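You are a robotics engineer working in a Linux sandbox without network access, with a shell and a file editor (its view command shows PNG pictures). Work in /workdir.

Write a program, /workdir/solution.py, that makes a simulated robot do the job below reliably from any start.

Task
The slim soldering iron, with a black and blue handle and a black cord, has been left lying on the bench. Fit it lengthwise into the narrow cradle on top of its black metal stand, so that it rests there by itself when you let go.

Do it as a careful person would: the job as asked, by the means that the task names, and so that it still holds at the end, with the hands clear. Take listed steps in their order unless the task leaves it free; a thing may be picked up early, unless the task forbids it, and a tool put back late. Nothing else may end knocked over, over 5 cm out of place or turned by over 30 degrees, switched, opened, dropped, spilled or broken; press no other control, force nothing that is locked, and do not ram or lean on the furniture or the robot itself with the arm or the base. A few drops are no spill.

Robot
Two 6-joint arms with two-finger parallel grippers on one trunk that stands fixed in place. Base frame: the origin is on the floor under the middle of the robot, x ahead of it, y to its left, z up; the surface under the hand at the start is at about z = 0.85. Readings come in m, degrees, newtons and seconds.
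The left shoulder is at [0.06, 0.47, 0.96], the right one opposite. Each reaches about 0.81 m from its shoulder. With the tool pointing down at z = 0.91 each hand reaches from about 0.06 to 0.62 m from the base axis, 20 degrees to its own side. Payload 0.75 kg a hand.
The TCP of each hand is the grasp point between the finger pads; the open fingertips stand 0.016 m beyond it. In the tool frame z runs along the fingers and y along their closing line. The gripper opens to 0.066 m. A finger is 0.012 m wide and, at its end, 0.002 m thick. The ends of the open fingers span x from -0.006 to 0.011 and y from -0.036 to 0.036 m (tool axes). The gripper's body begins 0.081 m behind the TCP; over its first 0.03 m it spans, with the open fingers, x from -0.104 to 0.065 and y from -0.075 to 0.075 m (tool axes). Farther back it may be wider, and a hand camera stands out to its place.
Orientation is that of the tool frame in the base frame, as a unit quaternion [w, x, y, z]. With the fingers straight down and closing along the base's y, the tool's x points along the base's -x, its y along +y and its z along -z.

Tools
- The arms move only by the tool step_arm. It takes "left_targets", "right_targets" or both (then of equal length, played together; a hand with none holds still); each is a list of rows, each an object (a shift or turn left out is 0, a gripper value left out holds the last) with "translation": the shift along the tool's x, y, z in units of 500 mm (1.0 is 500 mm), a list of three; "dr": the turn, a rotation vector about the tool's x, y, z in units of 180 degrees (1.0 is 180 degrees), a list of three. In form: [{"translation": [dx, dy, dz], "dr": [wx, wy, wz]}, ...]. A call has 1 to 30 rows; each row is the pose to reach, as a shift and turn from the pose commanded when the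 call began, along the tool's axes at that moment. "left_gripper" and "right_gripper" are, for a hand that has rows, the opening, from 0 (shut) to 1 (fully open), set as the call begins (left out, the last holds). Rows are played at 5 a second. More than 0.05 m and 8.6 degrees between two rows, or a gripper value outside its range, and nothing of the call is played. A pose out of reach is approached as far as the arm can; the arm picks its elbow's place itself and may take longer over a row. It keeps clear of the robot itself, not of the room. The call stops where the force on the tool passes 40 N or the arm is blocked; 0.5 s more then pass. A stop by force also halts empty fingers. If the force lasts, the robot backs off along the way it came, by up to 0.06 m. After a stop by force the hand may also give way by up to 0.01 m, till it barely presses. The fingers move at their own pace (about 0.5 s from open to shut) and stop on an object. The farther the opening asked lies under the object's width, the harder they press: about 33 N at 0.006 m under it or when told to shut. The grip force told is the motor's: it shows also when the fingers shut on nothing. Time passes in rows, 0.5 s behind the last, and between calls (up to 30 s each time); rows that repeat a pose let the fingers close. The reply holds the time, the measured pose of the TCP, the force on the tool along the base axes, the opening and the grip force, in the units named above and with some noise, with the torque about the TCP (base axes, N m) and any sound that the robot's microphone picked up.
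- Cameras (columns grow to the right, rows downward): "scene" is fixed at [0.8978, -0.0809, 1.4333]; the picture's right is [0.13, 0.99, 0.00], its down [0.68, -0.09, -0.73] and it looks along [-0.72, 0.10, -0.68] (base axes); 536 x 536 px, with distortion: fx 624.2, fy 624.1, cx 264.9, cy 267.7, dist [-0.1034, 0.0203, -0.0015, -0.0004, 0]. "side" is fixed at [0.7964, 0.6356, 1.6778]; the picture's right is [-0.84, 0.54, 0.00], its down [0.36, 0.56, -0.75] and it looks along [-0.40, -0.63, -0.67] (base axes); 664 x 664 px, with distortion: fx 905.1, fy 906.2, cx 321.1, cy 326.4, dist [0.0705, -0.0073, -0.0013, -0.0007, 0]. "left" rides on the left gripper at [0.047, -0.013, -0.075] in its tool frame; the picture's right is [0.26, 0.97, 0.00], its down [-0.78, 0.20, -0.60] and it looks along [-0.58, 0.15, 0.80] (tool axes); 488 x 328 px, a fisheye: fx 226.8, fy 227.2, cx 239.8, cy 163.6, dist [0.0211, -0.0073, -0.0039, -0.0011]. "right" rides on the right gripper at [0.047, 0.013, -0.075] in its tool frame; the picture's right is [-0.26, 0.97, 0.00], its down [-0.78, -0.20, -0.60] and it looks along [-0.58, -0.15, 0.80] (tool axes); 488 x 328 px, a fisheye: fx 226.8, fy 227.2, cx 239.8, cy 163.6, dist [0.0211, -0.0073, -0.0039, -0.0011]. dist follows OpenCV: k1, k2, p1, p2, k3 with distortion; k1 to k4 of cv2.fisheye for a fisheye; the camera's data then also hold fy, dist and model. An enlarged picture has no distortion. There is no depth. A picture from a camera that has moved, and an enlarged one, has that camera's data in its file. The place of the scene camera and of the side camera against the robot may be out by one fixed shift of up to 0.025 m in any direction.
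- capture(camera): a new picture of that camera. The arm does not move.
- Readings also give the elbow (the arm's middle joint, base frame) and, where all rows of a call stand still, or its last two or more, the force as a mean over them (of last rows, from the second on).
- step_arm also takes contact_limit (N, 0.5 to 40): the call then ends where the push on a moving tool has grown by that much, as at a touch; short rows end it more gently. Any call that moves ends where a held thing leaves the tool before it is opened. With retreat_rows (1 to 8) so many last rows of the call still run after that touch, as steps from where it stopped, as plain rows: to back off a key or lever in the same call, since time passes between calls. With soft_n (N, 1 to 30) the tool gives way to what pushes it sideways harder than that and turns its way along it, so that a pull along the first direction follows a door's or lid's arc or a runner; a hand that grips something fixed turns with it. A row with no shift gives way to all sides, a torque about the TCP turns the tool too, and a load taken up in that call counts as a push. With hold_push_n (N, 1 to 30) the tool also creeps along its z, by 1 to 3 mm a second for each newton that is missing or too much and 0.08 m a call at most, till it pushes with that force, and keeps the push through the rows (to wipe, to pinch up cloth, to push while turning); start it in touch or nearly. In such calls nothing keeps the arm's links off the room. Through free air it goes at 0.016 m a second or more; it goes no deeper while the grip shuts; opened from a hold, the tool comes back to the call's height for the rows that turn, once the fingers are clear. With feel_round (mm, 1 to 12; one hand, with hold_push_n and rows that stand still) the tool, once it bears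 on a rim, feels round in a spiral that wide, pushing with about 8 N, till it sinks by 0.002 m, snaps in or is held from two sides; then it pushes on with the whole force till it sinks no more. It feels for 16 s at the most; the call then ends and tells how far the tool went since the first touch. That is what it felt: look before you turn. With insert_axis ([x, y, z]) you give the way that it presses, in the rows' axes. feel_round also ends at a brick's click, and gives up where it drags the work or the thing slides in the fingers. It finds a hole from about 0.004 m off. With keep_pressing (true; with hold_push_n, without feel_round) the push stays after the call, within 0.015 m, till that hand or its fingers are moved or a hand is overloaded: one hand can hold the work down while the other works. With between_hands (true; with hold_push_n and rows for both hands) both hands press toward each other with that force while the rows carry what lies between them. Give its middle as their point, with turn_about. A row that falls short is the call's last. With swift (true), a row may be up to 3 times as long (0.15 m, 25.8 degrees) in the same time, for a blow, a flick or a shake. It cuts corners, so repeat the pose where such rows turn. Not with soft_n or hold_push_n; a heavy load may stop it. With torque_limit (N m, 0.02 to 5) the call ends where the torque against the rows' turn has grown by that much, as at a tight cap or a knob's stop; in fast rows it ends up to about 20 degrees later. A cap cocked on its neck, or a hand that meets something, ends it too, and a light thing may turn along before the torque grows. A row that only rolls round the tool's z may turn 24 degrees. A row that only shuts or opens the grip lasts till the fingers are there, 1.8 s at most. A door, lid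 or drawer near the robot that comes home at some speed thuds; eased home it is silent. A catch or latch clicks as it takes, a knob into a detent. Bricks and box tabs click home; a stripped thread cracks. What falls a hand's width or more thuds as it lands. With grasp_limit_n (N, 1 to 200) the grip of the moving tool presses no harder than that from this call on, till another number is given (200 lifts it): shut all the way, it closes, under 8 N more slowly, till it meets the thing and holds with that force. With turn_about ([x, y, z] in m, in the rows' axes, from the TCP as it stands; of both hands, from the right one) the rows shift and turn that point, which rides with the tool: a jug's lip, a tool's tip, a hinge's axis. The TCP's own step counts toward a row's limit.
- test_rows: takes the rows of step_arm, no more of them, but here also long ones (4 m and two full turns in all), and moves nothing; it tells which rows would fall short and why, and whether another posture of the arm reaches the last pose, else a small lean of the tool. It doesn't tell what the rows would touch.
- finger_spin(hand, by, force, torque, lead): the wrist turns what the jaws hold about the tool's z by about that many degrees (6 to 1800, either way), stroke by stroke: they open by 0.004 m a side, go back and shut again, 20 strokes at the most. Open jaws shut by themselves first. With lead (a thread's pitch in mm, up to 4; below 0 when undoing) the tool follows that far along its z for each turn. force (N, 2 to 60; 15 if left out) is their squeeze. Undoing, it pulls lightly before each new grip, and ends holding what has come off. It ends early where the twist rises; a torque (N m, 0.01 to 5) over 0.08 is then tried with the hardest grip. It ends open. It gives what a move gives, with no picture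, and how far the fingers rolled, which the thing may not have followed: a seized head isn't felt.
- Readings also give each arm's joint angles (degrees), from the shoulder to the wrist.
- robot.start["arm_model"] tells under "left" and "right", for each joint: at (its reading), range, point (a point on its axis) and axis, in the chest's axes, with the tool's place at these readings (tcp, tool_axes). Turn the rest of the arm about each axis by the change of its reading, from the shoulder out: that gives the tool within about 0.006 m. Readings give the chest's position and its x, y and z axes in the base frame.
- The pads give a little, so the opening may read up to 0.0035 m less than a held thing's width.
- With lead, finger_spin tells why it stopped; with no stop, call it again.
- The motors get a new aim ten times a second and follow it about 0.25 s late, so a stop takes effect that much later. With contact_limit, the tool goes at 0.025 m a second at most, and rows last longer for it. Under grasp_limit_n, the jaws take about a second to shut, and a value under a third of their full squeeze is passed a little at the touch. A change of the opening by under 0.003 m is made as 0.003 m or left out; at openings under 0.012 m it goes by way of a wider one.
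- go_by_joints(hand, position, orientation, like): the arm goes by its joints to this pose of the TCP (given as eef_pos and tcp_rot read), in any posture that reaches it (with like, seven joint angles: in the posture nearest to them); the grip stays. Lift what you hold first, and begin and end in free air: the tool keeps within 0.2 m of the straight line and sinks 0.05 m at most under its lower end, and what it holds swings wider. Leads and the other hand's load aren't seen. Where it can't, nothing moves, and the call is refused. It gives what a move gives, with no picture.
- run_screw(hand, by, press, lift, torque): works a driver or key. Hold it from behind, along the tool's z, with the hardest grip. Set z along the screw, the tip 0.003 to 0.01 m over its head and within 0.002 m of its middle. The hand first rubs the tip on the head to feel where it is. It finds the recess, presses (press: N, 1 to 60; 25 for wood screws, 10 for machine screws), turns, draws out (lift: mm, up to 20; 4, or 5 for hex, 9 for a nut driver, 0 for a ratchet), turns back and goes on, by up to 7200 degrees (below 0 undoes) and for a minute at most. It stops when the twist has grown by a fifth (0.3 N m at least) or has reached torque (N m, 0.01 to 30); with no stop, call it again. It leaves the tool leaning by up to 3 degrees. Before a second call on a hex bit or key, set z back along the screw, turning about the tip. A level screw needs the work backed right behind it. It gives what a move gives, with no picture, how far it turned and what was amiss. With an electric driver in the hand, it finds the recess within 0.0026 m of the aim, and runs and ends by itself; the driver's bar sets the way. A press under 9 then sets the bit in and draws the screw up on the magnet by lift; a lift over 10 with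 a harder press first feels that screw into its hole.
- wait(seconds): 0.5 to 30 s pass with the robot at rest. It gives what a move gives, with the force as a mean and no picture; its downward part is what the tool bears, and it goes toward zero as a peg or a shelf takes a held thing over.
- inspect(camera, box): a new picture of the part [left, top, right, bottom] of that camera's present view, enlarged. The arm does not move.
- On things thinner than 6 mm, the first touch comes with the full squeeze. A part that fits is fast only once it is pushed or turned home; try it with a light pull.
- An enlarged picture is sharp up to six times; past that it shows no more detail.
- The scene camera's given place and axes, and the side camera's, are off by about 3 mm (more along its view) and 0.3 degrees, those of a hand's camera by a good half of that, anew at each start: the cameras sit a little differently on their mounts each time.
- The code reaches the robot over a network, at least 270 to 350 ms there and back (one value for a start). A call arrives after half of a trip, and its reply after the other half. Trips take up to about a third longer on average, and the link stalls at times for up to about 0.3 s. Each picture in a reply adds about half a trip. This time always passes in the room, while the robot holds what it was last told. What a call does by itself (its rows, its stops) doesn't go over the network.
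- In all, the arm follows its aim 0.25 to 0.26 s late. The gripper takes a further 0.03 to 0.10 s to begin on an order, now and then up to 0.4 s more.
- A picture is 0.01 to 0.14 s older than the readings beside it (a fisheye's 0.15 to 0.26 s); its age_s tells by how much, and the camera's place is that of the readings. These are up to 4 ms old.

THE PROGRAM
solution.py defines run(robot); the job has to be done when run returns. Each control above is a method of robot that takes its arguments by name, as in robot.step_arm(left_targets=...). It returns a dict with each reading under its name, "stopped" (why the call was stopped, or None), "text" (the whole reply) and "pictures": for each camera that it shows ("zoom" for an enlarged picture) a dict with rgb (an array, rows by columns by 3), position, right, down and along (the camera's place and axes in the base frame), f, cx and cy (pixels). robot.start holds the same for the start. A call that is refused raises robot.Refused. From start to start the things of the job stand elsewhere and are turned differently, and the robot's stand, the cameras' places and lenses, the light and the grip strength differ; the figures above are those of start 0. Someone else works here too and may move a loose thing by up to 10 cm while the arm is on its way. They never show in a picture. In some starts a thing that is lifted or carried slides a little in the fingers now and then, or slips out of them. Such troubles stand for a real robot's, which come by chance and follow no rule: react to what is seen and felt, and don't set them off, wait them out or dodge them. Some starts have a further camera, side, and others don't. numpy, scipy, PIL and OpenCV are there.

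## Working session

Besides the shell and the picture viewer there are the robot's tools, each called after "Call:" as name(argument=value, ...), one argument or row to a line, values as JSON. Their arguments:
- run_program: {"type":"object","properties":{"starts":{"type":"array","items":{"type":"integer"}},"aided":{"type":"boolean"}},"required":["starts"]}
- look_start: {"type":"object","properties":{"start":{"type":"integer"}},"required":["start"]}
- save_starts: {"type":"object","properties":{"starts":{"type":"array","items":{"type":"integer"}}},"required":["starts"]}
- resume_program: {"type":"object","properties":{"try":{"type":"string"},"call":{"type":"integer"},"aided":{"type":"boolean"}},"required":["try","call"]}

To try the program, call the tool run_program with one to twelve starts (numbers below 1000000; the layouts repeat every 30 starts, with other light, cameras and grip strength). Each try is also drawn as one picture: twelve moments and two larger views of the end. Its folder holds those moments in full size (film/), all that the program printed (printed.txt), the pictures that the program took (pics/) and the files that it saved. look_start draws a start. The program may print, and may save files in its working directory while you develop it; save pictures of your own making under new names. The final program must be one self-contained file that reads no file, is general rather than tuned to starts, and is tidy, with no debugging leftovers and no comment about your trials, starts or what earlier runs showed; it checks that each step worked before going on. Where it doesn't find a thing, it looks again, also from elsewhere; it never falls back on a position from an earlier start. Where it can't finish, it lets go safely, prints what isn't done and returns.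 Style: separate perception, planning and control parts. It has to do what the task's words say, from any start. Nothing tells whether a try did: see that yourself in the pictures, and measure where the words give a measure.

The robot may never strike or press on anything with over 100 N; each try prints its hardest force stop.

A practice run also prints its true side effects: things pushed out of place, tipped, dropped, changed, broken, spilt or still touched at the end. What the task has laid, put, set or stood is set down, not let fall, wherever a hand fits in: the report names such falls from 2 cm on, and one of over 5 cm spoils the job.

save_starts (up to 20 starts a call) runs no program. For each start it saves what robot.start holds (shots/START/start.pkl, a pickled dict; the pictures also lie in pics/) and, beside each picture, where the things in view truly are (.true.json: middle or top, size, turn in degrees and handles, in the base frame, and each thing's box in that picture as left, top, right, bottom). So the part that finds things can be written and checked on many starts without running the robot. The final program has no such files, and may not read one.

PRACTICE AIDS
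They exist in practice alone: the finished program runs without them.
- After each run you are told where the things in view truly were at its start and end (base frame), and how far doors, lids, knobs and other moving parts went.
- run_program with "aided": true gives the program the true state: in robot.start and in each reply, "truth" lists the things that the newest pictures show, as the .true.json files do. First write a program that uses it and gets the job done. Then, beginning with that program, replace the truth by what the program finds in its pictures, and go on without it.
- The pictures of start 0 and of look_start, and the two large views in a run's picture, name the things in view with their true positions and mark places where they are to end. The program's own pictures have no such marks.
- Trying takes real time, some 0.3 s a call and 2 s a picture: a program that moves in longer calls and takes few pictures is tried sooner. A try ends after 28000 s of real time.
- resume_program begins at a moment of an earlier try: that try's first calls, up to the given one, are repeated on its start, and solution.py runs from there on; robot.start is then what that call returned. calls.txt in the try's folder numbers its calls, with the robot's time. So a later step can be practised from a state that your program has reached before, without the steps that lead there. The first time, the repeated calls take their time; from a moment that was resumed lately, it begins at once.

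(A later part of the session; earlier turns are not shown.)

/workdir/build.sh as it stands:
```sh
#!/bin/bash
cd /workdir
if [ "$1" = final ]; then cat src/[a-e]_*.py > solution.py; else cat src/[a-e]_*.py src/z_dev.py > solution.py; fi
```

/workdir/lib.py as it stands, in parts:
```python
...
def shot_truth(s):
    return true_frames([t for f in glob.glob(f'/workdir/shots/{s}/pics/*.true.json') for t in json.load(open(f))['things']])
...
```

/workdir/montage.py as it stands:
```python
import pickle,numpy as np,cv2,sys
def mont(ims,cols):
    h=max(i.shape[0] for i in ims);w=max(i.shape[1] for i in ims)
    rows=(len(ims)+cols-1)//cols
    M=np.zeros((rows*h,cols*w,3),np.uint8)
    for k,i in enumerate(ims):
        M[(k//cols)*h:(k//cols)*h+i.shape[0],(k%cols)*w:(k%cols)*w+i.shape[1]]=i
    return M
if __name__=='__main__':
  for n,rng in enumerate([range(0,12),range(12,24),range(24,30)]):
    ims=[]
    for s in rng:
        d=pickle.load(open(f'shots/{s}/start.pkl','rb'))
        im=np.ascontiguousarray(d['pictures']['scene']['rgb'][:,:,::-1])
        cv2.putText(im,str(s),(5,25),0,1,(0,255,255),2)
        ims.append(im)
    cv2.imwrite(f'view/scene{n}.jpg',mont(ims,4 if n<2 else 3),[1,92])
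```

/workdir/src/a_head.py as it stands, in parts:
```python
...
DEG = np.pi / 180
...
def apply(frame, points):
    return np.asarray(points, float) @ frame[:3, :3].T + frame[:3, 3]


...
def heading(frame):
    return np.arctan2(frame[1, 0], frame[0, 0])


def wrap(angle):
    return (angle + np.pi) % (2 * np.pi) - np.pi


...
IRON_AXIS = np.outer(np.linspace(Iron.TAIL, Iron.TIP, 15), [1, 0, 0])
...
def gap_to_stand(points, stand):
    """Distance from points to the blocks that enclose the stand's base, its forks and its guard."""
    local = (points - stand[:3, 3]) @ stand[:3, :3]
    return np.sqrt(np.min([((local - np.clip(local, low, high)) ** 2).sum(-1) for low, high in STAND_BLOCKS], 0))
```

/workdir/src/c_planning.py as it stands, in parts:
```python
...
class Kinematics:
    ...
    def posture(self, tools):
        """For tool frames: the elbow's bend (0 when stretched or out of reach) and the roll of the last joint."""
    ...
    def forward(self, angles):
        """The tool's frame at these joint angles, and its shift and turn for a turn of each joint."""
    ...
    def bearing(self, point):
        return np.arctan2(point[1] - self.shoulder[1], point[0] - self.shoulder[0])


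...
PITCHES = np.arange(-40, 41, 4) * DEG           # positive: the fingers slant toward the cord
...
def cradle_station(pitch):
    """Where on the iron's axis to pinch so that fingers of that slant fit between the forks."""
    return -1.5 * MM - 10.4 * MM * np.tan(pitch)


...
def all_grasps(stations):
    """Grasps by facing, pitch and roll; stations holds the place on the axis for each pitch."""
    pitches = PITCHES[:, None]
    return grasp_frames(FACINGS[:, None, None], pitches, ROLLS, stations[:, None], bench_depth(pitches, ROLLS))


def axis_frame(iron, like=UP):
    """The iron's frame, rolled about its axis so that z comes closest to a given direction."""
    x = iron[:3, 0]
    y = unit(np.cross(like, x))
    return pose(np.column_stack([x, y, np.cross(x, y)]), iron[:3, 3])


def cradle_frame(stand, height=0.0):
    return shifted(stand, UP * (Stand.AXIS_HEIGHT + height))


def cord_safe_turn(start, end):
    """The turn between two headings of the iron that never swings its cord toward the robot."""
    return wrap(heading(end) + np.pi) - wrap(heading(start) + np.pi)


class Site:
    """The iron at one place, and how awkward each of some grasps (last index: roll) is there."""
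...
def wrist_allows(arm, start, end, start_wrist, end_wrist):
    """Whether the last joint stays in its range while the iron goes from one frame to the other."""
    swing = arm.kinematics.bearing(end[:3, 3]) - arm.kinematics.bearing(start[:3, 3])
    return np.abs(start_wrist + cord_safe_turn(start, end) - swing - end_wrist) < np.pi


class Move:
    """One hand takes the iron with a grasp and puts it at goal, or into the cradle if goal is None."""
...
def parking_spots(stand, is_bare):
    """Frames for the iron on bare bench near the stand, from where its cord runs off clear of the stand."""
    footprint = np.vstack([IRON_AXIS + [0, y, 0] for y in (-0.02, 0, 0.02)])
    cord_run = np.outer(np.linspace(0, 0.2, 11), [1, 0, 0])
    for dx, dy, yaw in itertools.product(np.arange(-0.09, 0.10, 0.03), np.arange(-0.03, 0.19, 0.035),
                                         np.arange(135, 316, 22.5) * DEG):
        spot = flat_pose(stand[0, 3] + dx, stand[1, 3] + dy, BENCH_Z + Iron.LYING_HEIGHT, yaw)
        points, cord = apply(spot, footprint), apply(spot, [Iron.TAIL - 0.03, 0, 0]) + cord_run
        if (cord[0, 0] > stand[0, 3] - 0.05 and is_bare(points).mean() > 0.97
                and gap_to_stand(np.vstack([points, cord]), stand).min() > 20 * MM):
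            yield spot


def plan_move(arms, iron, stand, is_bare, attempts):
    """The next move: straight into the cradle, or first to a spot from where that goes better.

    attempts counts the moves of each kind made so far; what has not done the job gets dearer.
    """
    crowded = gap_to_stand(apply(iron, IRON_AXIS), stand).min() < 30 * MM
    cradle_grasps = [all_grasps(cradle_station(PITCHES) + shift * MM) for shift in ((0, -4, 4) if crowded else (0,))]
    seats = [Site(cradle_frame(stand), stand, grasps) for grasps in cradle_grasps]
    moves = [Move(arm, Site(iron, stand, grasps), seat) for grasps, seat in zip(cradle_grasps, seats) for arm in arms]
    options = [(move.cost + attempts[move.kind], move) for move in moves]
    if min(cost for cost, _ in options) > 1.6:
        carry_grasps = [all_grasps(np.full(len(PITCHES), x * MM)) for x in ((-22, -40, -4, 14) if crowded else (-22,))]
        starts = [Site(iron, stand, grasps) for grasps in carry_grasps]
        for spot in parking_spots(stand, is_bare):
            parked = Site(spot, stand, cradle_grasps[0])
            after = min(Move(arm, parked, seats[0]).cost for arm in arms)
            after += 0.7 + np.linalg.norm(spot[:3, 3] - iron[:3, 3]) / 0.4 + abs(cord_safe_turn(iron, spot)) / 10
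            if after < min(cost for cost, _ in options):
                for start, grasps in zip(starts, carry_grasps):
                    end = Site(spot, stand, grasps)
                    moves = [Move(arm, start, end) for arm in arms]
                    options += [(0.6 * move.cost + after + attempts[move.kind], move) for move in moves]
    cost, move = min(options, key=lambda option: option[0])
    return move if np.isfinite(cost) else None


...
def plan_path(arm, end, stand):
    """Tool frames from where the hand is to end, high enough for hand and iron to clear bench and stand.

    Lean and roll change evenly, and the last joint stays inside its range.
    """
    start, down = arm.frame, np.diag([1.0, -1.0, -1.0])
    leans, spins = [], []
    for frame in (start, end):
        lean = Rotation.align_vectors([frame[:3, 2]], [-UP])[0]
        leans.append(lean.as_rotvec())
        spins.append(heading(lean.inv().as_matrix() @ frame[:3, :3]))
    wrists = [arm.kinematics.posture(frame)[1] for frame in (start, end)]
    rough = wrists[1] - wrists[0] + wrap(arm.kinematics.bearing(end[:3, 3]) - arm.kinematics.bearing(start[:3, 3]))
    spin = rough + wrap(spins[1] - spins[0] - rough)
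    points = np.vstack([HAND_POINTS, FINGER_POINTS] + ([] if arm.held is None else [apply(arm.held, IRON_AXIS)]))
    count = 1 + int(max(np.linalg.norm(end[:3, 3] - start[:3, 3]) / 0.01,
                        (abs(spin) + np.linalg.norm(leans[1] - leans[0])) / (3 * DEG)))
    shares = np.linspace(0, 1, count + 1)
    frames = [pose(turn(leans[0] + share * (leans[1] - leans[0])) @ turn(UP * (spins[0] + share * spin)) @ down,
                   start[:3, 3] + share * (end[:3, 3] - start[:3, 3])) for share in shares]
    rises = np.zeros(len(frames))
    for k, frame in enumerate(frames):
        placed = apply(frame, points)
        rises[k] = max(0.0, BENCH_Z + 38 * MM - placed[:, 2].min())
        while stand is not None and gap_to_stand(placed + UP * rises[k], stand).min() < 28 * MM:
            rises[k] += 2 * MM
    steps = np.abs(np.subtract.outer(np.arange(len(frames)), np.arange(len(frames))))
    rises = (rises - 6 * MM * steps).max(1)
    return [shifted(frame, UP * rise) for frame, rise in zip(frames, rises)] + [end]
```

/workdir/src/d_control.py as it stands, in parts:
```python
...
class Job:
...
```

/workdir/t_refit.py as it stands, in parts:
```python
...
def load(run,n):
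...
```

```bash
cd /workdir && ls runs | tail -8; cat runs/010_start7/log.txt | cut -c1-260 | head -120
```

```text
005_start0
006_start7
007_start0
007_start7
008_start3
009_start3
010_start0
010_start7
> do c0
       r go12 [ -32.  -170.8  -51.2] 30.8 off [-1.1 -1.8 -1.2] 0.4 F[11  7  5] el 112 wr -0
       l go14 [ 12.2 227.2 -28.2] 30.8 off [-0.9  0.1 -2.7] 0.5 F[ 9 -6  6] el 112 wr -0
> survey c2
 fit1 c5 t9 sc.st=0.90/0.74
 fit2 c5 t9 sc.st=0.56/0.11
 fit3 c5 t9 sc.stx0.38/0.07
 fit4 c5 t9 sc.stx0.31/0.13
 fit5 c8 t9 sc.ir=0.90/0.93
 fit6 c8 t9 sc.irx0.36/0.26
 fit7 c12 t9 sc.st=0.92/0.71 sc.ir=0.92/0.91 si.st=0.73/0.64 si.ir=0.97/0.95
PLAN ('right', 'cost 1.3 f1 p24 r-0', False) 0.1s
       r go23 [ 163.4  348.  -113.5] 28.0 off [ 1.9  1.8 -8.1] 1.1 F[-14 -21  -2] el 58 wr 9
 fit8 c16 t25 sc.ir=0.93/0.98 si.ir=0.97/0.88 ri.ir=0.85/0.80
     iron [462.3  27.7 858.2] y-135.2 t-0.4 err [  4.1 -20.1   0.3][-0.5  0.4  3.6] w 65.9 station 9.4 y 16.1 depth -58.6 pitch 22.3 skew 3.5 TRUE [460.3  40.3 860.1] y-135.0 t-4.0
PLAN ('right', 'cost 0.6 f1 p36 r0', '[422.7 -40.  858.5] y-135.0 t0.0') 3.4s
> pick c16
       r go1 [  8.2  32.6 -27.6] 14.1 off [-1.2 -0.3 -0.6] 0.6 F[-1 -1  5] el 66 wr 22
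 fit9 c20 t33 sc.ir=0.88/0.88 si.ir=0.97/0.33 ri.ir=0.79/0.57
     iron [462.4  27.5 858.2] y-135.2 t-0.4 err [  2.4 -17.8   0.5][-1.5  2.   3.2] w 28.1 station -18.7 y -3.7 depth -33.2 pitch 33.6 skew -0.1 TRUE [460.3  40.3 860.1] y-135.0 t-4.0
       r go1 [ 17.2  12.  -13. ] 2.4 off [1.6 0.2 1.3] 0.5 F[ -9 -14   2] el 62 wr 22
       r go1 [-1.6 -0.2 -1.3] 0.5 off [-2.5 -0.9 -5.5] 0.5 F[ 5  8 -2] el 63 wr 21
       r go1 [2.5 0.9 5.5] 0.5 off [-0.3  1.4  1.7] 0.2 F[-5 -7 -5] el 62 wr 22
 fit10 c26 t42 sc.ir=0.76/0.99 si.ir=0.95/0.03 ri.ir=0.96/0.03
     iron [462.5  27.6 858.4] y-135.2 t-0.4 err [  1.6 -17.3  -0.4][-0.2  0.8  3.2] w 28.1 station -34.5 y -2.3 depth -20.0 pitch 37.9 skew 0.1 TRUE [460.3  40.3 860.1] y-135.0 t-4.0
       r go1 [ 4.7  1.6 -7. ] 1.9 off [ 1.7 -0.7  2.3] 0.5 F[-15 -21   1] el 58 wr 20
       r go1 [-1.7  0.7 -2.3] 0.5 off [-1.3  0.   0.1] 0.3 F[7 8 1] el 58 wr 21
       r go1 [ 1.3 -0.  -0.1] 0.3 off [-0.6 -0.5  0.3] 0.5 F[-6 -7 -2] el 58 wr 20
       r go1 [  0.6   0.5 -16.3] 0.5 off [1.7 1.5 6.6] 1.0 F[ 2  5 12] el 59 wr 20
       r go1 [ 0.   0.  -5.6] 0.0 off [0.4 0.6 5.6] 0.3 F[-6 -7 13] el 59 wr 20
       r go1 [ 0.  0. 32.] 0.0 off [  1.8  -3.  -15.4] 1.5 F[  1   2 -10] el 56 wr 19
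       r go1 [-1.8  3.  15.4] 1.5 off [-1.   0.4 -0.7] 0.3 F[18 27 -4] el 56 wr 20
 fit11 c37 t62 sc.ir=0.88/0.96 si.ir=0.91/0.00 ri.ir=0.98/0.07
     iron [457.5  32.3 889.5] y-136.0 t0.6 err [  0.2 -17.3  -0.5][-0.9  1.6  2.7] w 13.7 station -27.3 y 1.1 depth 1.0 pitch 37.1 skew 0.1 TRUE [455.5  45.1 891.4] y-136.0 t-5.0
> set_down c37
       r go7 [-35.3 -72.   -0.7] 1.6 off [ 3.5 -3.5 -2.3] 0.4 F[5 6 3] el 87 wr 23
 fit12 c41 t67 sc.ir=0.89/0.98 si.ir=0.85/0.00 ri.ir=0.98/0.10
     iron [426.  -43.2 885.7] y-134.6 t0.1 err [  0.1 -17.1  -0. ][-1.1  1.9  3.1] w 13.7 station -28.0 y 1.4 depth -0.4 pitch 37.2 skew -0.1 TRUE [423.3 -29.7 887.7] y-135.0 t-6.0
       r go1 [ -3.2   3.  -13.1] 0.5 off [1.  1.4 6.5] 0.4 F[3 2 6] el 87 wr 26
       r go1 [-1.  -1.4 -6.5] 0.4 off [-1.7  0.1 -1.5] 0.3 F[3 2 6] el 88 wr 26
       r go1 [  1.7  -0.1 -14.5] 0.3 off [ 0.4 -1.1  1.8] 0.3 F[-2 -3  6] el 88 wr 28
> let_go c44
       r go1 [ 0.  0. 30.] 0.0 off [-2.   1.9 -0.2] 0.3 F[ 3  3 -9] el 87 wr 25
       r go1 [-17.3 -17.   31.8] 0.0 off [-1.4  2.3  0.1] 0.4 F[11 15 -5] el 91 wr 24
       r go20 [-138.1 -294.9  116.9] 39.7 off [ 0.1 -2.7  0.4] 0.5 F[9 7 0] el 112 wr 5
> survey c48
 fit13 c50 t88 sc.st=0.90/0.69 sc.irx0.00/0.00 si.st=0.73/0.62 si.irx0.00/0.00
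     iron [423.  -41.1 858.4] y-135.2 t0.1
     seat -109.2 y[-192.  -147.5] z[-34.8 -34.9] sd[6.1 6.  1.5] stand [ 482.6 -150.1  850. ] y-89.9 t0.0 TRUE -129.9 y[-249.  -183.8] z-34.3 st-90
 fit14 c52 t88 sc.st=0.90/0.72 sc.irx0.00/0.00 si.st=0.73/0.61 si.irx0.00/0.00
     iron [423.  -41.1 858.4] y-135.2 t0.1
     seat -109.2 y[-192.  -147.5] z[-34.8 -34.9] sd[6.1 6.  1.5] stand [ 482.7 -150.2  850. ] y-89.9 t0.0 TRUE -129.9 y[-249.  -183.8] z-34.3 st-90
 fit15 c55 t88 sc.ir=0.92/0.85
 fit16 c55 t88 sc.irx0.42/0.35
 fit17 c59 t88 sc.st=0.90/0.71 sc.ir=0.90/0.88 si.st=0.73/0.65 si.ir=0.97/0.92
PLAN ('right', 'cost 0.6 f1 p16 r-5', False) 0.1s
       r go21 [ 166.4  305.7 -111.1] 16.8 off [ 0.6  2.3 -1.4] 0.8 F[-16 -20  -4] el 56 wr 20
 fit18 c63 t104 sc.ir=0.91/0.97 si.ir=0.96/0.64 ri.ir=0.88/0.53
     iron [458.3 -18.8 858.1] y-146.1 t-0.2 err [  2.7 -20.4   3.9][-1.   0.4  3.6] w 65.9 station -9.0 y 4.4 depth -72.0 pitch 16.9 skew 0.3 TRUE [456.2  -6.1 860.7] y-146.0 t-6.0
PLAN ('right', 'cost 0.6 f1 p16 r-5', False) 0.1s
> pick c63
       r go1 [  2.6   8.7 -34.6] 1.6 off [2.  0.1 1.4] 0.9 F[2 4 6] el 57 wr 20
 fit19 c67 t109 sc.ir=0.89/0.99 si.ir=0.93/0.61 ri.ir=0.92/0.27
     iron [458.5 -19.  858.3] y-146.1 t-0.1 err [  1.4 -19.5   3.6][-0.4  0.4  3.7] w 27.7 station -6.9 y -1.8 depth -36.4 pitch 17.0 skew 0.3 TRUE [456.2  -6.1 860.7] y-146.0 t-6.0
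       r go1 [  5.8   6.3 -19.4] 1.4 off [-1.7 -1.4 -2.4] 0.7 F[-18 -21  -2] el 53 wr 20
       r go1 [1.7 1.4 2.4] 0.7 off [0.8 1.1 3.9] 0.5 F[4 2 1] el 52 wr 21
       r go1 [-0.8 -1.1 -3.9] 0.5 off [-1.  -0.7 -2.3] 0.3 F[7 8 1] el 53 wr 21
 fit20 c73 t117 sc.ir=0.85/1.00 si.ir=0.90/0.00 ri.ir=0.98/0.43
     iron [458.4 -19.1 858.6] y-146.0 t-0.1 err [  1.  -18.1   2.4][-0.6  0.2  3.8] w 27.7 station -6.6 y -2.3 depth -11.7 pitch 15.8 skew -0.1 TRUE [456.2  -6.1 860.7] y-146.0 t-6.0
       r go1 [ 2.9  1.  -3.9] 0.2 off [ 0.3  2.  -0.4] 0.1 F[-6 -8  2] el 51 wr 21
       r go1 [-0.3 -2.   0.4] 0.1 off [-0.5 -0.5 -1.1] 0.8 F[ 0  0 -3] el 51 wr 20
       r go1 [  0.5   0.5 -14.9] 0.8 off [ 1.2 -1.   7.1] 0.7 F[6 7 3] el 54 wr 20
       r go1 [ 0.   0.  -6.1] 0.0 off [ 0.1 -0.1  5.8] 0.8 F[ 9 12 15] el 56 wr 20
       r go1 [ 0.  0. 32.] 0.0 off [ -0.7  -0.5 -13. ] 1.2 F[ 9 11 -5] el 52 wr 20
       r go1 [ 0.7  0.5 13. ] 1.2 off [-0.8 -0.5 -6.8] 0.5 F[14 17 -5] el 53 wr 20
 fit21 c83 t134 sc.ir=0.92/1.00 si.ir=0.86/0.00 ri.ir=0.95/0.63
     iron [459.4 -20.3 884.1] y-145.6 t5.0 err [  0.6 -17.8   1.1][-1.2  1.1  3.5] w 14.0 station -6.2 y 1.1 depth 2.7 pitch 21.4 skew -0.1 TRUE [457.1  -7.2 888.5] y-146.0 t-9.0
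> seat c83
       r go14 [  20.9 -128.6   57.5] 56.4 off [-1.1 -0.4  3.9] 0.9 F[19 13 -3] el 73 wr -60
 fit22 c87 t141 sc.st=0.81/0.78 sc.ir=0.83/0.94 si.st=0.71/0.51 si.ir=0.67/0.79 ri.st=0.98/0.71 ri.ir=0.69/0.81
     iron [ 483.6 -152.2  943.7] y-92.1 t4.5 err [  2.9 -18.1  -0.7][-1.9 -1.2  4.1] w 14.0 station -7.0 y 1.2 depth 2.4 pitch 25.9 skew 1.9
     seat 2.8 y[0.4 2.1] z[51.9 48.4] sd[0.2 0.2 0.3] stand [ 482.5 -149.5  850. ] y-89.9 t0.0 TRUE 3.4 y[-0.1  1.4] z51.7 st-90
       r go1 [ -1.    0.8 -23.3] 5.1 off [ 1.4 -0.   4. ] 0.7 F[3 2 6] el 77 wr -68
       r go1 [-1.4  0.  -4. ] 0.7 off [-0.8 -0.5 -1.5] 0.5 F[9 4 2] el 78 wr -68
 fit23 c92 t148 sc.st=0.85/0.73 sc.ir=0.65/0.86 si.st=0.74/0.59 si.ir=0.78/0.88 ri.st=0.86/0.60 ri.ir=0.79/0.56
     iron [ 481.2 -150.5  918.1] y-89.8 t0.0 err [  2.3 -17.1  -2. ][-1.7 -1.2  4.2] w 14.0 station -7.4 y 1.0 depth 3.1 pitch 26.3 skew 1.7
     seat 1.1 y[-1.2 -1.3] z[24.8 24.7] sd[0.2 0.2 0.3] stand [ 482.5 -149.4  850. ] y-89.9 t-0.1 TRUE 1.3 y[-1. -1.] z24.7 st-90
       r go1 [  1.2   0.1 -16.7] 0.1 off [0.8 1.  1.1] 0.3 F[4 1 6] el 79 wr -70
 fit24 c96 t153 sc.st=0.77/0.74 sc.ir=0.64/0.89 si.st=0.71/0.63 si.ir=0.75/0.79 ri.st=0.66/0.53 ri.ir=0.82/0.62
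     iron [ 482.6 -149.4  902.1] y-89.4 t0.9 err [  2.  -16.4  -1.8][-1.7 -1.5  4.3] w 14.0 station -8.4 y 1.4 depth 2.3 pitch 27.2 skew 1.5
     seat -0.1 y[ 0.3 -0.2] z[9.1 8.4] sd[0.2 0.2 0.3] stand [ 482.6 -149.5  850. ] y-89.9 t-0.1 TRUE 0.3 y[ 0.1 -0.7] z8.7 st-90
       r go1 [ -0.   -1.3 -10.2] 1.1 off [ 0.3 -0.5  1.7] 0.7 F[12  7  5] el 81 wr -72
 fit25 c100 t158 sc.st=0.78/0.65 sc.ir=0.65/0.79 si.st=0.74/0.59 si.ir=0.67/0.75 ri.st=0.79/0.72 ri.ir=0.86/0.71
     iron [ 482.7 -150.1  894.1] y-90.4 t-0.4 err [  1.5 -17.1  -1.3][-1.6 -1.2  4.4] w 14.0 station -6.9 y 1.0 depth 2.3 pitch 27.5 skew 1.8
     seat 0.7 y[0.1 0.5] z[0.7 1. ] sd[0.2 0.2 0.3] stand [ 482.5 -149.4  850. ] y-89.9 t-0.0 TRUE 1.3 y[0. 0.] z0.7 st-90
> let_go c100
       r go1 [ 0.  0. 30.] 0.0 off [-0.7 -0.6 -3.2] 0.1 F[  1   0 -10] el 79 wr -70
       r go1 [ -0.3 -18.7  35.4] 0.0 off [-1.1  1.1  0.4] 0.3 F[ 1  2 -9] el 78 wr -69
       r go17 [-201.1 -170.1   82.2] 66.9 off [-1.4  2.6  4.3] 0.9 F[11  7  4] el 110 wr 7
> survey c104
 fit26 c106 t173 sc.st=0.71/0.66 sc.irx0.21/0.40 si.st=0.61/0.58 si.irx0.34/0.13
     iron [ 482.7 -150.1  894.1] y-90.4 t-0.4
     seat 3.7 y[-3.8 -9.8] z[0.9 0.7] sd[6.1 6.1 6. ] stand [ 489.5 -147.3  850.1] y-98.2 t-0.6 TRUE -3.5 y[-0.8  1.5] z1.7 st-98
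 fit27 c108 t173 sc.st=0.74/0.67 sc.irx0.20/0.39 si.st=0.63/0.59 si.irx0.33/0.13
     iron [ 482.7 -150.1  894.1] y-90.4 t-0.4
     seat 3.8 y[-3.9 -9.9] z[0.9 0.7] sd[6.1 6.1 6. ] stand [ 489.6 -147.3  850.1] y-98.2 t-0.6 TRUE -3.5 y[-0.8  1.5] z1.7 st-98
 fit28 c111 t173 sc.ir=0.91/0.85
 fit29 c111 t173 sc.ir=0.51/0.14
 fit30 c111 t173 sc.irx0.14/0.13
 fit31 c115 t173 sc.st=0.84/0.65 sc.ir=0.95/0.85 si.st=0.70/0.72 si.ir=0.80/0.83
```

```bash
cd /workdir && cat > t_wrist.py <<'E'
from lib import *
class R: pass
r=R();r.start=pickle.load(open('shots/0/start.pkl','rb'));j=Job(r)
for h,arm in j.arms.items():
    k=arm.kinematics; a0=arm.angles; print(h,a0/DEG)
    for d0,d5 in ((0,0),(20,0),(0,20),(0,100),(0,-170)):
        a=a0+np.array([d0,0,0,0,0,d5])*DEG
        t=k.forward(a)[0]; t[:3,3]+=np.array(r.start['chest position'])
        print('  ',d0,d5,'heading',round(heading(t)/DEG),'bearing',round(k.bearing(t[:3,3])/DEG),'posture',np.array(k.posture(t))/DEG)
E
python3 t_wrist.py
```

```text
right [59.7  9.  73.1 -0.1 98.5 59.6]
   0 0 heading -180 bearing 60 posture [61.87 59.64]
   20 0 heading -160 bearing 80 posture [61.87 59.64]
   0 20 heading 160 bearing 60 posture [61.87 79.64]
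   0 100 heading 80 bearing 60 posture [ 61.86 159.64]
   0 -170 heading -10 bearing 60 posture [  61.87 -110.35]
left [51.7 16.1 70.6  0.  94.  51.7]
   0 0 heading -180 bearing -52 posture [ 59.39 -51.74]
   20 0 heading 160 bearing -72 posture [ 59.39 -51.74]
   0 20 heading -160 bearing -52 posture [ 59.38 -71.74]
   0 100 heading -80 bearing -52 posture [  59.35 -151.74]
   0 -170 heading 10 bearing -52 posture [ 59.35 118.27]
```

```bash
cd /workdir && python3 - <<'E'
import re
p='src/c_planning.py'; s=open(p).read()
s=s.replace("np.abs(start_wrist + cord_safe_turn(start, end) - swing - end_wrist)","np.abs(start_wrist + swing - cord_safe_turn(start, end) - end_wrist)")
s=s.replace("rough = wrists[1] - wrists[0] + wrap(","rough = wrists[0] - wrists[1] + wrap(")
open(p,'w').write(s)
E
cat > t_direct.py <<'E'
from lib import *
import time,sys,collections
class R: pass
def gdesc(g):
    z=g[:3,2]; roll=np.arctan2(z[1],-z[2]); return f'f{np.sign(g[0,0]):2.0f} p{-np.arcsin(z[0])/DEG:3.0f} r{roll/DEG:3.0f}'
for s in range(30):
    r=R();r.start=pickle.load(open(f'shots/{s}/start.pkl','rb'));j=Job(r);T=shot_truth(s)
    iron,stand=T['iron'],T['stand'];o=f'{s:2d} st{stand[:2,3]} ir{iron[:2,3]-stand[:2,3]} y{heading(iron)/DEG:5.0f} gap{gap_to_stand(apply(iron, IRON_AXIS), stand).min()*1e3:4.0f}'
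    g=all_grasps(cradle_station(PITCHES))
    for arm in j.arms.values():
        m=Move(arm,Site(iron,stand,g),Site(cradle_frame(stand),stand,g))
        o+=f' | {arm.hand[0]} c{m.cost:4.1f}'
        if np.isfinite(m.cost): o+=f' {gdesc(m.grasp)} b{arm.kinematics.posture(axis_frame(iron)@m.grasp)[0]/DEG:.0f}'
    print(o)
E
python3 t_direct.py
```

```text
 0 st[ 0.48 -0.09] ir[0.02 0.13] y  -34 gap  64 | r c 5.0 f 1 p -4 r 30 b36 | l c 5.2 f-1 p-24 r -0 b52
 1 st[ 0.53 -0.04] ir[0.09 0.15] y  -51 gap 111 | r c inf | l c 4.7 f 1 p-28 r 10 b36
 2 st[ 0.48 -0.09] ir[0.08 0.04] y -102 gap  25 | r c 2.0 f 1 p 24 r 10 b37 | l c10.2 f 1 p-28 r 30 b21
 3 st[ 0.48 -0.14] ir[0.05 0.18] y  142 gap 115 | r c 5.3 f 1 p  4 r-35 b37 | l c inf
 4 st[ 0.48 -0.09] ir[0.07 0.11] y -174 gap  61 | r c 4.5 f 1 p 16 r-25 b27 | l c inf
 5 st[ 0.48 -0.09] ir[0.08 0.19] y -122 gap  65 | r c inf | l c 5.5 f 1 p-20 r 15 b36
 6 st[ 0.48 -0.09] ir[0.08 0.16] y  136 gap 120 | r c inf | l c inf
 7 st[ 0.48 -0.14] ir[-0.02  0.18] y -135 gap  85 | r c 1.2 f 1 p 20 r -5 b37 | l c inf
 8 st[ 0.53 -0.14] ir[-0.    0.16] y -145 gap  78 | r c 1.8 f 1 p 24 r -5 b34 | l c inf
 9 st[ 0.53 -0.14] ir[0.05 0.16] y   50 gap  69 | r c inf | l c inf
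10 st[ 0.48 -0.14] ir[-0.02  0.17] y -170 gap 122 | r c 1.3 f 1 p 20 r-10 b40 | l c inf
11 st[ 0.53 -0.14] ir[0.09 0.21] y  172 gap 177 | r c inf | l c inf
12 st[ 0.48 -0.04] ir[0.05 0.12] y   78 gap  20 | r c inf | l c 3.5 f 1 p-12 r-15 b38
13 st[ 0.53 -0.09] ir[-0.07  0.12] y  -43 gap  17 | r c 2.6 f 1 p 12 r 20 b34 | l c inf
14 st[ 0.48 -0.04] ir[0.09 0.1 ] y   71 gap  29 | r c inf | l c 5.9 f 1 p -8 r-25 b31
15 st[ 0.48 -0.09] ir[0.09 0.14] y  -84 gap  66 | r c 7.6 f 1 p 28 r 30 b22 | l c 5.7 f 1 p-28 r 15 b35
16 st[ 0.48 -0.14] ir[-0.03  0.11] y -159 gap  66 | r c 0.3 f 1 p 12 r  0 b43 | l c inf
17 st[ 0.53 -0.14] ir[0.11 0.02] y   60 gap  41 | r c 8.7 f 1 p-28 r-15 b24 | l c inf
18 st[ 0.48 -0.09] ir[0.13 0.13] y  -77 gap 115 | r c inf | l c 7.5 f 1 p-32 r 20 b30
19 st[ 0.53 -0.14] ir[-0.    0.13] y  164 gap  76 | r c 2.5 f 1 p 16 r-20 b35 | l c inf
20 st[ 0.48 -0.09] ir[0.1  0.16] y  132 gap 128 | r c inf | l c inf
21 st[ 0.48 -0.14] ir[0.1  0.02] y   73 gap  44 | r c 1.8 f 1 p-20 r-10 b42 | l c inf
22 st[ 0.48 -0.09] ir[-0.03  0.2 ] y  -16 gap 139 | r c 8.1 f 1 p-12 r 35 b25 | l c 5.1 f-1 p-24 r  0 b72
23 st[ 0.53 -0.09] ir[-0.04  0.14] y   78 gap  37 | r c 8.6 f 1 p-20 r-25 b26 | l c inf
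24 st[ 0.48 -0.04] ir[0.03 0.2 ] y -109 gap  64 | r c inf | l c 1.9 f 1 p-24 r -0 b56
25 st[ 0.48 -0.09] ir[0.01 0.18] y  -81 gap  43 | r c 5.0 f 1 p 28 r 25 b31 | l c 4.2 f 1 p-24 r  0 b60
26 st[ 0.48 -0.09] ir[0.11 0.11] y  130 gap 101 | r c inf | l c inf
27 st[ 0.48 -0.04] ir[-0.03  0.1 ] y  179 gap  59 | r c 2.5 f 1 p 16 r-20 b35 | l c 3.0 f 1 p -8 r 10 b43
28 st[ 0.48 -0.09] ir[0.1  0.22] y -175 gap 169 | r c inf | l c inf
29 st[ 0.53 -0.09] ir[0.07 0.18] y -130 gap  62 | r c inf | l c inf
```

```bash
cd /workdir && python3 - <<'E'
p='src/c_planning.py'; s=open(p).read()
s=s.replace("if min(cost for cost, _ in options) > 1.6:","if min(cost for cost, _ in options) > 2.6:")
s=s.replace("after += 0.7 + np.linalg","after += 1.5 + np.linalg")
s=s.replace("np.arange(-0.09, 0.10, 0.03), np.arange(-0.03, 0.19, 0.035)","np.arange(-0.06, 0.13, 0.03), np.arange(-0.03, 0.19, 0.035)")
open(p,'w').write(s)
E
python3 t_plan.py; ls runs/010_start7; cat runs/010_start7/printed.txt | head
```

```text
 0 y  -34 | l c0.3 f-1 p-12 r -0 b43 -> [-0.06  0.11] -112 | r c0.5 f 1 p 16 r  0 b40 2.9
 1 y  -51 | l c4.7 f 1 p-28 r 10 b36 2.6
 2 y -102 | r c2.0 f 1 p 24 r 10 b38 0.2
 3 y  142 | l c0.4 f 1 p 24 r -0 b47 -> [-0.06  0.11] 158 | r c0.3 f 1 p  8 r -5 b46 3.2
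 4 y -174 | l c1.5 f 1 p 32 r 10 b39 -> [-0.06  0.08] -158 | r c0.3 f 1 p 12 r  0 b46 4.3
 5 y -122 | l c1.3 f 1 p -8 r 15 b37 -> [-0.06  0.11] -112 | r c0.5 f 1 p 16 r  0 b40 3.7
 6 y  136 | l c0.9 f 1 p 32 r -0 b46 -> [-0.06  0.08] -158 | r c0.3 f 1 p 12 r  0 b45 3.0
 7 y -135 | r c1.2 f 1 p 20 r -5 b37 0.1
 8 y -145 | r c1.8 f 1 p 24 r -5 b34 0.1
 9 y   50 | l c6.5 f 1 p-12 r-35 b37 -> [-0.06  0.11] -112 | r c0.4 f 1 p 16 r  0 b43 3.8
10 y -170 | r c1.3 f 1 p 20 r-10 b40 0.1
11 y  172 | l c2.3 f 1 p 36 r 10 b31 -> [-0.06  0.11] 180 | r c0.5 f 1 p 16 r -5 b42 3.2
12 y   78 | l c2.9 f 1 p-12 r-15 b39 3.3
13 y  -43 | r c2.6 f 1 p 12 r 20 b34 3.0
14 y   71 | l c1.7 f 1 p 24 r-15 b35 -> [-0.06  0.08] -158 | r c0.9 f 1 p 20 r -5 b42 5.5
15 y  -84 | l c0.9 f 1 p-36 r  5 b40 -> [-0.06  0.11] -112 | r c0.5 f 1 p 16 r  0 b40 2.7
16 y -159 | r c0.3 f 1 p 12 r  0 b43 0.1
17 y   60 | r c4.2 f 1 p-24 r-15 b32 -> [-0.06  0.15] 135 | r c2.0 f 1 p  4 r-20 b40 3.9
18 y  -77 | l c1.6 f 1 p-36 r 10 b34 -> [-0.06  0.11] -112 | r c0.5 f 1 p 16 r  0 b40 2.7
19 y  164 | r c2.5 f 1 p 16 r-20 b35 0.1
20 y  132 | l c0.9 f 1 p 32 r  0 b44 -> [-0.06  0.08] -158 | r c0.3 f 1 p 12 r  0 b46 2.8
21 y   73 | r c1.8 f 1 p-20 r-10 b42 0.1
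22 y  -16 | l c0.3 f-1 p -8 r  0 b62 -> [-0.06  0.11] -112 | r c0.5 f 1 p 16 r  0 b40 1.9
23 y   78 | l c1.6 f 1 p 24 r -5 b45 -> [-0.06  0.08] -158 | r c0.8 f 1 p 16 r -5 b40 2.6
24 y -109 | l c1.9 f 1 p-24 r -0 b56 0.1
25 y  -81 | l c0.1 f 1 p -8 r  0 b50 -> [-0.06  0.11] -112 | r c0.5 f 1 p 16 r  0 b40 3.2
26 y  130 | l c1.9 f 1 p 36 r -5 b32 -> [-0.06  0.08] -158 | r c0.3 f 1 p 12 r  0 b45 3.1
27 y  179 | r c2.5 f 1 p 16 r-20 b35 0.1
28 y -175 | l c0.9 f 1 p 28 r -0 b43 -> [-0.06  0.08] -158 | r c0.3 f 1 p 12 r  0 b46 2.8
29 y -130 | l c4.7 f 1 p 20 r 25 b33 -> [-0.06  0.08] -158 | r c0.8 f 1 p 16 r -5 b40 3.0
calls.txt
film
film.png
fit001.pkl
fit002.pkl
fit003.pkl
fit004.pkl
fit005.pkl
fit006.pkl
fit007.pkl
fit008.pkl
fit009.pkl
fit010.pkl
fit011.pkl
fit012.pkl
fit013.pkl
fit014.pkl
fit015.pkl
fit016.pkl
fit017.pkl
fit018.pkl
fit019.pkl
fit020.pkl
fit021.pkl
fit022.pkl
fit023.pkl
fit024.pkl
fit025.pkl
fit026.pkl
fit027.pkl
fit028.pkl
fit029.pkl
fit030.pkl
fit031.pkl
log.txt
pics
printed.txt
solution.py
The iron rests in its cradle.
```

```bash
cd /workdir && ./build.sh && cat > summ.py <<'E'
import sys,glob,re
for pre in sys.argv[1:]:
  for d in sorted(glob.glob(f'runs/{pre}*'),key=lambda d:(d[:8],int(d.split('start')[1].split('_')[0]))):
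    try: L=open(d+'/log.txt').read().split('\n')
    except Exception: continue
    print('==',d[5:],open(d+'/printed.txt').read().strip().split('\n')[-1][:70],'calls',len(open(d+'/calls.txt').readlines()))
    last=None;pre_rel=None
    for i,l in enumerate(L):
        if l.startswith('PLAN'):
            t=re.sub(r"[()',]|cost |t0.0|858.5| \d+\.\ds$",'',l[5:])
            if t!=last: print('   P',t)
            last=t
        elif l.startswith(('SETBACK','Traceback','> search','> put_back')) or '!!' in l: print('   ',l[:170])
        elif l.startswith('> let_go'):
            s=[x for x in L[max(0,i-3):i] if 'seat ' in x]
            if s: print('    rel',re.sub(r'sd\[.*t-?0\.\d','',s[-1]).strip()[:150])
        elif l.startswith(('> seat','> set_down')):
            s=[x for x in L[max(0,i-2):i] if 'station' in x]
            if s: print('    held',re.search(r'w \d.*skew \S+',s[-1]).group(0))
E
```

```text
(no output)
```

Call:
run_program(
  starts=[0,1,2,3],
  aided=true,
)

```text
start 0: the program ran to its end; ended at 176 s after 108 calls; force stops 0; side effects: none; picture: runs/011_start0/film.png
truly, at the start (base frame, m): soldering iron middle [0.511, 0.036, 0.859], turned -34.0 degrees; iron cradle top [0.48, -0.086, 0.886], turned -90.0 degrees; scrap tin middle [0.35, 0.35, 0.87], turned -90.0 degrees; iron stand middle [0.48, -0.117, 0.876], turned -90.0 degrees; reset button middle [0.615, 0.233, 0.867], slid to -0.0 (shut 0.0, open 0.002); new carbon filter middle [0.39, -0.388, 0.856], turned 0.0 degrees; iron cord middle [0.685, 0.162, 0.872]
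truly, at the end (base frame, m): soldering iron middle [0.481, -0.102, 0.894], turned -87.0 degrees; iron cradle top [0.48, -0.086, 0.886], turned -90.0 degrees; scrap tin middle [0.35, 0.35, 0.87], turned -90.0 degrees; new carbon filter middle [0.39, -0.388, 0.856], turned 0.0 degrees; iron stand middle [0.48, -0.117, 0.876], turned -90.0 degrees; pliers middle [0.631, -0.423, 0.858], turned 0.0 degrees; reset button middle [0.615, 0.233, 0.867], slid to -0.0 (shut 0.0, open 0.002); probe cable middle [0.639, -0.228, 0.852]; cross screwdriver middle [0.64, -0.475, 0.865], turned 0.0 degrees; flux brush middle [0.648, -0.36, 0.86], turned 0.0 degrees
truly, parts that move: reset button slides from 0 (shut) to 2 (open) mm: -0 at the start, -0 to -0 on the way, -0 at the end
The iron rests in its cradle.

start 1: the program ran to its end; ended at 866 s after 488 calls; force stops 0; side effects: none; picture: runs/011_start1/film.png
truly, at the start (base frame, m): soldering iron middle [0.628, 0.104, 0.859], turned -51.0 degrees; iron cradle top [0.53, -0.036, 0.886], turned -90.0 degrees; scrap tin middle [0.4, 0.4, 0.87], turned -90.0 degrees; iron stand middle [0.53, -0.067, 0.876], turned -90.0 degrees; new carbon filter middle [0.44, -0.338, 0.856], turned 0.0 degrees; reset button middle [0.665, 0.283, 0.867], slid to -0.0 (shut 0.0, open 0.002); board power switch middle [0.666, 0.433, 0.873], slid to 0.0 (shut 0.0, open 0.005); iron cord middle [0.755, 0.222, 0.869]
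truly, at the end (base frame, m): soldering iron middle [0.528, -0.048, 0.901], turned -92.0 degrees; iron cradle top [0.529, -0.036, 0.886], turned -89.0 degrees; scrap tin middle [0.4, 0.4, 0.87], turned -90.0 degrees; new carbon filter middle [0.44, -0.338, 0.856], turned 0.0 degrees; reset button middle [0.665, 0.283, 0.867], slid to -0.0 (shut 0.0, open 0.002); iron stand middle [0.529, -0.067, 0.876], turned -89.0 degrees; board power switch middle [0.666, 0.433, 0.873], slid to 0.0 (shut 0.0, open 0.005); pliers middle [0.681, -0.373, 0.858], turned 0.0 degrees; cross screwdriver middle [0.69, -0.425, 0.865], turned 0.0 degrees
truly, parts that move: reset button slides from 0 (shut) to 2 (open) mm: -0 at the start, -0 to -0 on the way, -0 at the end; board power switch slides from 0 (shut) to 5 (open) mm: 0 at the start, 0 to 0 on the way, 0 at the end; temperature dial turns from 0 (shut) to 270 (open) degrees: 0 at the start, 0 to 0 on the way, 0 at the end
Not done: the iron could not be brought to rest in the cradle.

start 2: the program ran to its end; ended at 102 s after 64 calls; force stops 0; side effects: none; picture: runs/011_start2/film.png
truly, at the start (base frame, m): soldering iron middle [0.558, -0.062, 0.859], turned -102.0 degrees; iron cradle top [0.48, -0.086, 0.886], turned -90.0 degrees; iron stand middle [0.48, -0.117, 0.876], turned -90.0 degrees; scrap tin middle [0.35, 0.35, 0.87], turned -90.0 degrees; new carbon filter middle [0.39, -0.388, 0.856], turned 0.0 degrees; probe cable middle [0.638, -0.228, 0.852]; iron cord middle [0.723, 0.131, 0.868]; flux brush middle [0.648, -0.36, 0.86], turned 0.0 degrees
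truly, at the end (base frame, m): soldering iron middle [0.479, -0.101, 0.894], turned -96.0 degrees; iron cradle top [0.48, -0.088, 0.886], turned -93.0 degrees; scrap tin middle [0.35, 0.35, 0.87], turned -90.0 degrees; new carbon filter middle [0.39, -0.388, 0.856], turned 0.0 degrees; iron stand middle [0.478, -0.118, 0.876], turned -93.0 degrees; pliers middle [0.631, -0.423, 0.858], turned 0.0 degrees; cross screwdriver middle [0.64, -0.475, 0.865], turned 0.0 degrees; probe cable middle [0.638, -0.228, 0.852]; flux brush middle [0.648, -0.36, 0.86], turned 0.0 degrees
The iron rests in its cradle.

start 3: the program ran to its end; ended at 252 s after 154 calls; force stops 0; side effects: none; picture: runs/011_start3/film.png
truly, at the start (base frame, m): soldering iron middle [0.515, 0.051, 0.858], turned 142.0 degrees; iron cradle top [0.48, -0.136, 0.886], turned -90.0 degrees; scrap tin middle [0.35, 0.3, 0.87], turned -90.0 degrees; iron stand middle [0.48, -0.167, 0.876], turned -90.0 degrees; reset button middle [0.615, 0.183, 0.867], slid to -0.0 (shut 0.0, open 0.002); new carbon filter middle [0.39, -0.438, 0.856], turned 0.0 degrees; board power switch middle [0.616, 0.333, 0.873], slid to 0.0 (shut 0.0, open 0.005); pulled capacitor middle [0.596, 0.368, 0.855], turned 105.0 degrees; probe cable middle [0.638, -0.278, 0.852]; iron cord middle [0.724, 0.036, 0.878]; circuit board middle [0.717, 0.256, 0.863], turned -90.0 degrees
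truly, at the end (base frame, m): soldering iron middle [0.482, -0.149, 0.895], turned -96.0 degrees; iron cradle top [0.484, -0.135, 0.886], turned -93.0 degrees; scrap tin middle [0.35, 0.3, 0.87], turned -90.0 degrees; new carbon filter middle [0.39, -0.438, 0.856], turned 0.0 degrees; iron stand middle [0.482, -0.166, 0.876], turned -93.0 degrees; pulled capacitor middle [0.596, 0.368, 0.855], turned 105.0 degrees; board power switch middle [0.616, 0.333, 0.873], slid to 0.0 (shut 0.0, open 0.005); probe cable middle [0.638, -0.278, 0.852]; pliers middle [0.631, -0.473, 0.858], turned 0.0 degrees; reset button middle [0.615, 0.183, 0.867], slid to -0.0 (shut 0.0, open 0.002); flux brush middle [0.648, -0.41, 0.86], turned 0.0 degrees; cross screwdriver middle [0.64, -0.525, 0.865], turned 0.0 degrees
truly, parts that move: reset button slides from 0 (shut) to 2 (open) mm: -0 at the start, -0 to -0 on the way, -0 at the end; board power switch slides from 0 (shut) to 5 (open) mm: 0 at the start, 0 to 0 on the way, 0 at the end
The iron rests in its cradle.
```

```bash
cd /workdir; python3 summ.py 011 | head -90
```

```text
== 011_start0 The iron rests in its cradle. calls 108
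   P left 0.4 f-1 p-16 r-0 [424.3   6.8 ] y-112.5 
   P left 0.3 f-1 p-12 r-0 [424.3   6.8 ] y-112.5 
    held w 13.9 station -22.6 y -1.1 depth 2.7 pitch -13.1 skew -0.3
   P right 0.8 f1 p16 r10 False
   P right 0.9 f1 p16 r10 False
    held w 13.6 station -4.9 y 0.2 depth 5.0 pitch 15.7 skew 0.9
    rel seat 0.3 y[ 0.8 -0.3] z[0.8 0.9]  TRUE 0.0 y[ 1.2 -0.3] z0.7 st-90
== 011_start1 Not done: the iron could not be brought to rest in the cradle. calls 488
   P left 2.9 f1 p-24 r5 False
   P left 4.0 f1 p-28 r5 False
    held w 11.0 station 5.1 y 0.3 depth 6.5 pitch -29.2 skew 0.2
    rel seat 0.6 y[0.1 0.3] z[0.9 0.2]  TRUE 2.1 y[0. 0.] z0.7 st-90
   P right 3.2 f1 p24 r25 False
   P right 3.3 f1 p24 r25 False
    held w 12.5 station 1.0 y -0.2 depth 6.1 pitch 21.9 skew -0.5
    rel seat -1.7 y[1.3 1.8] z[0.4 0.9]  TRUE -0.0 y[1. 1.] z0.7 st-90
   P right 3.2 f1 p24 r25 False
   P right 3.3 f1 p24 r25 False
    held w 12.9 station -0.9 y -0.3 depth 8.5 pitch 23.2 skew -0.1
    rel seat -0.5 y[0.7 0.7] z[0.9 1.5]  TRUE 0.3 y[1.1 0.4] z0.7 st-90
   P right 3.0 f1 p24 r20 False
    held w 13.3 station -3.2 y 0.1 depth 5.0 pitch 18.0 skew 0.6
    rel seat -1.6 y[0.4 0.3] z[0.8 1.1]  TRUE -0.6 y[ 0.1 -0.6] z1.7 st-90
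   P left 1.3 f1 p-16 r20 [454.2  46.5 ] y-135.0 
   P left 1.2 f1 p-20 r15 [454.2  46.5 ] y-135.0 
    held w 12.5 station -45.1 y 0.5 depth 11.7 pitch -17.8 skew -1.5
   P right 2.5 f1 p24 r15 False
   P right 2.7 f1 p24 r15 False
    held w 14.1 station -7.7 y 0.1 depth 3.9 pitch 24.5 skew 1.3
    rel seat 0.1 y[1.2 1.2] z[0.1 0.9]  TRUE 1.0 y[0. 0.] z0.7 st-90
   P right 2.2 f1 p20 r25 False
   P right 2.3 f1 p20 r25 False
    held w 12.9 station -1.3 y -0.3 depth 14.4 pitch 15.1 skew -0.3
    rel seat -0.9 y[1.3 1.5] z[0.8 1. ]  TRUE -0.5 y[1. 1.] z0.7 st-90
   P left 1.1 f1 p-16 r15 [452.6  42.8 ] y-135.0 
   P left 0.8 f1 p-16 r15 [452.6  42.8 ] y-135.0 
    held w 11.8 station -50.0 y 0.7 depth 14.3 pitch -15.7 skew -4.1
   P right 1.5 f1 p28 r15 [451.8  39.6 ] y-135.0 
    held w 14.1 station -7.6 y 0.1 depth 1.8 pitch 29.5 skew -0.0
   P left 3.4 f1 p-20 r10 False
   P left 3.1 f1 p-16 r10 False
    held w 10.6 station 6.0 y -0.3 depth 3.8 pitch -17.2 skew 0.5
    rel seat 0.2 y[1.1 1. ] z[0.5 0.6]  TRUE 0.5 y[0.7 0.7] z0.7 st-89
== 011_start2 The iron rests in its cradle. calls 64
   P right 2.0 f1 p24 r10 False
   P right 1.9 f1 p24 r10 False
    held w 11.9 station -3.4 y -0.8 depth 3.5 pitch 24.8 skew 0.2
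    rel seat -2.2 y[-0.4 -0.4] z[0.6 0.7]  TRUE -1.3 y[0. 0.] z0.7 st-90
== 011_start3 The iron rests in its cradle. calls 154
   P left 0.5 f1 p32 r0 [412.5 -41.6 ] y157.5 
   P left 0.4 f1 p28 r0 [412.5 -41.6 ] y157.5 
    held w 13.9 station -24.9 y 1.1 depth 3.0 pitch 30.0 skew 0.4
   P right 1.2 f1 p16 r-10 False
   P right 1.0 f1 p16 r-10 False
    held w 13.9 station -7.9 y 0.9 depth 4.2 pitch 16.4 skew 0.3
    rel seat -1.3 y[0.9 1.2] z[1.3 1.2]  TRUE 0.9 y[1. 1.] z0.7 st-90
   P right 0.9 f1 p4 r5 False
    held w 11.2 station 0.6 y -0.8 depth 7.5 pitch 3.1 skew 0.1
    rel seat -1.7 y[0.3 0.5] z[0.7 0.6]  TRUE -0.4 y[-0.2 -0.2] z0.7 st-93
```

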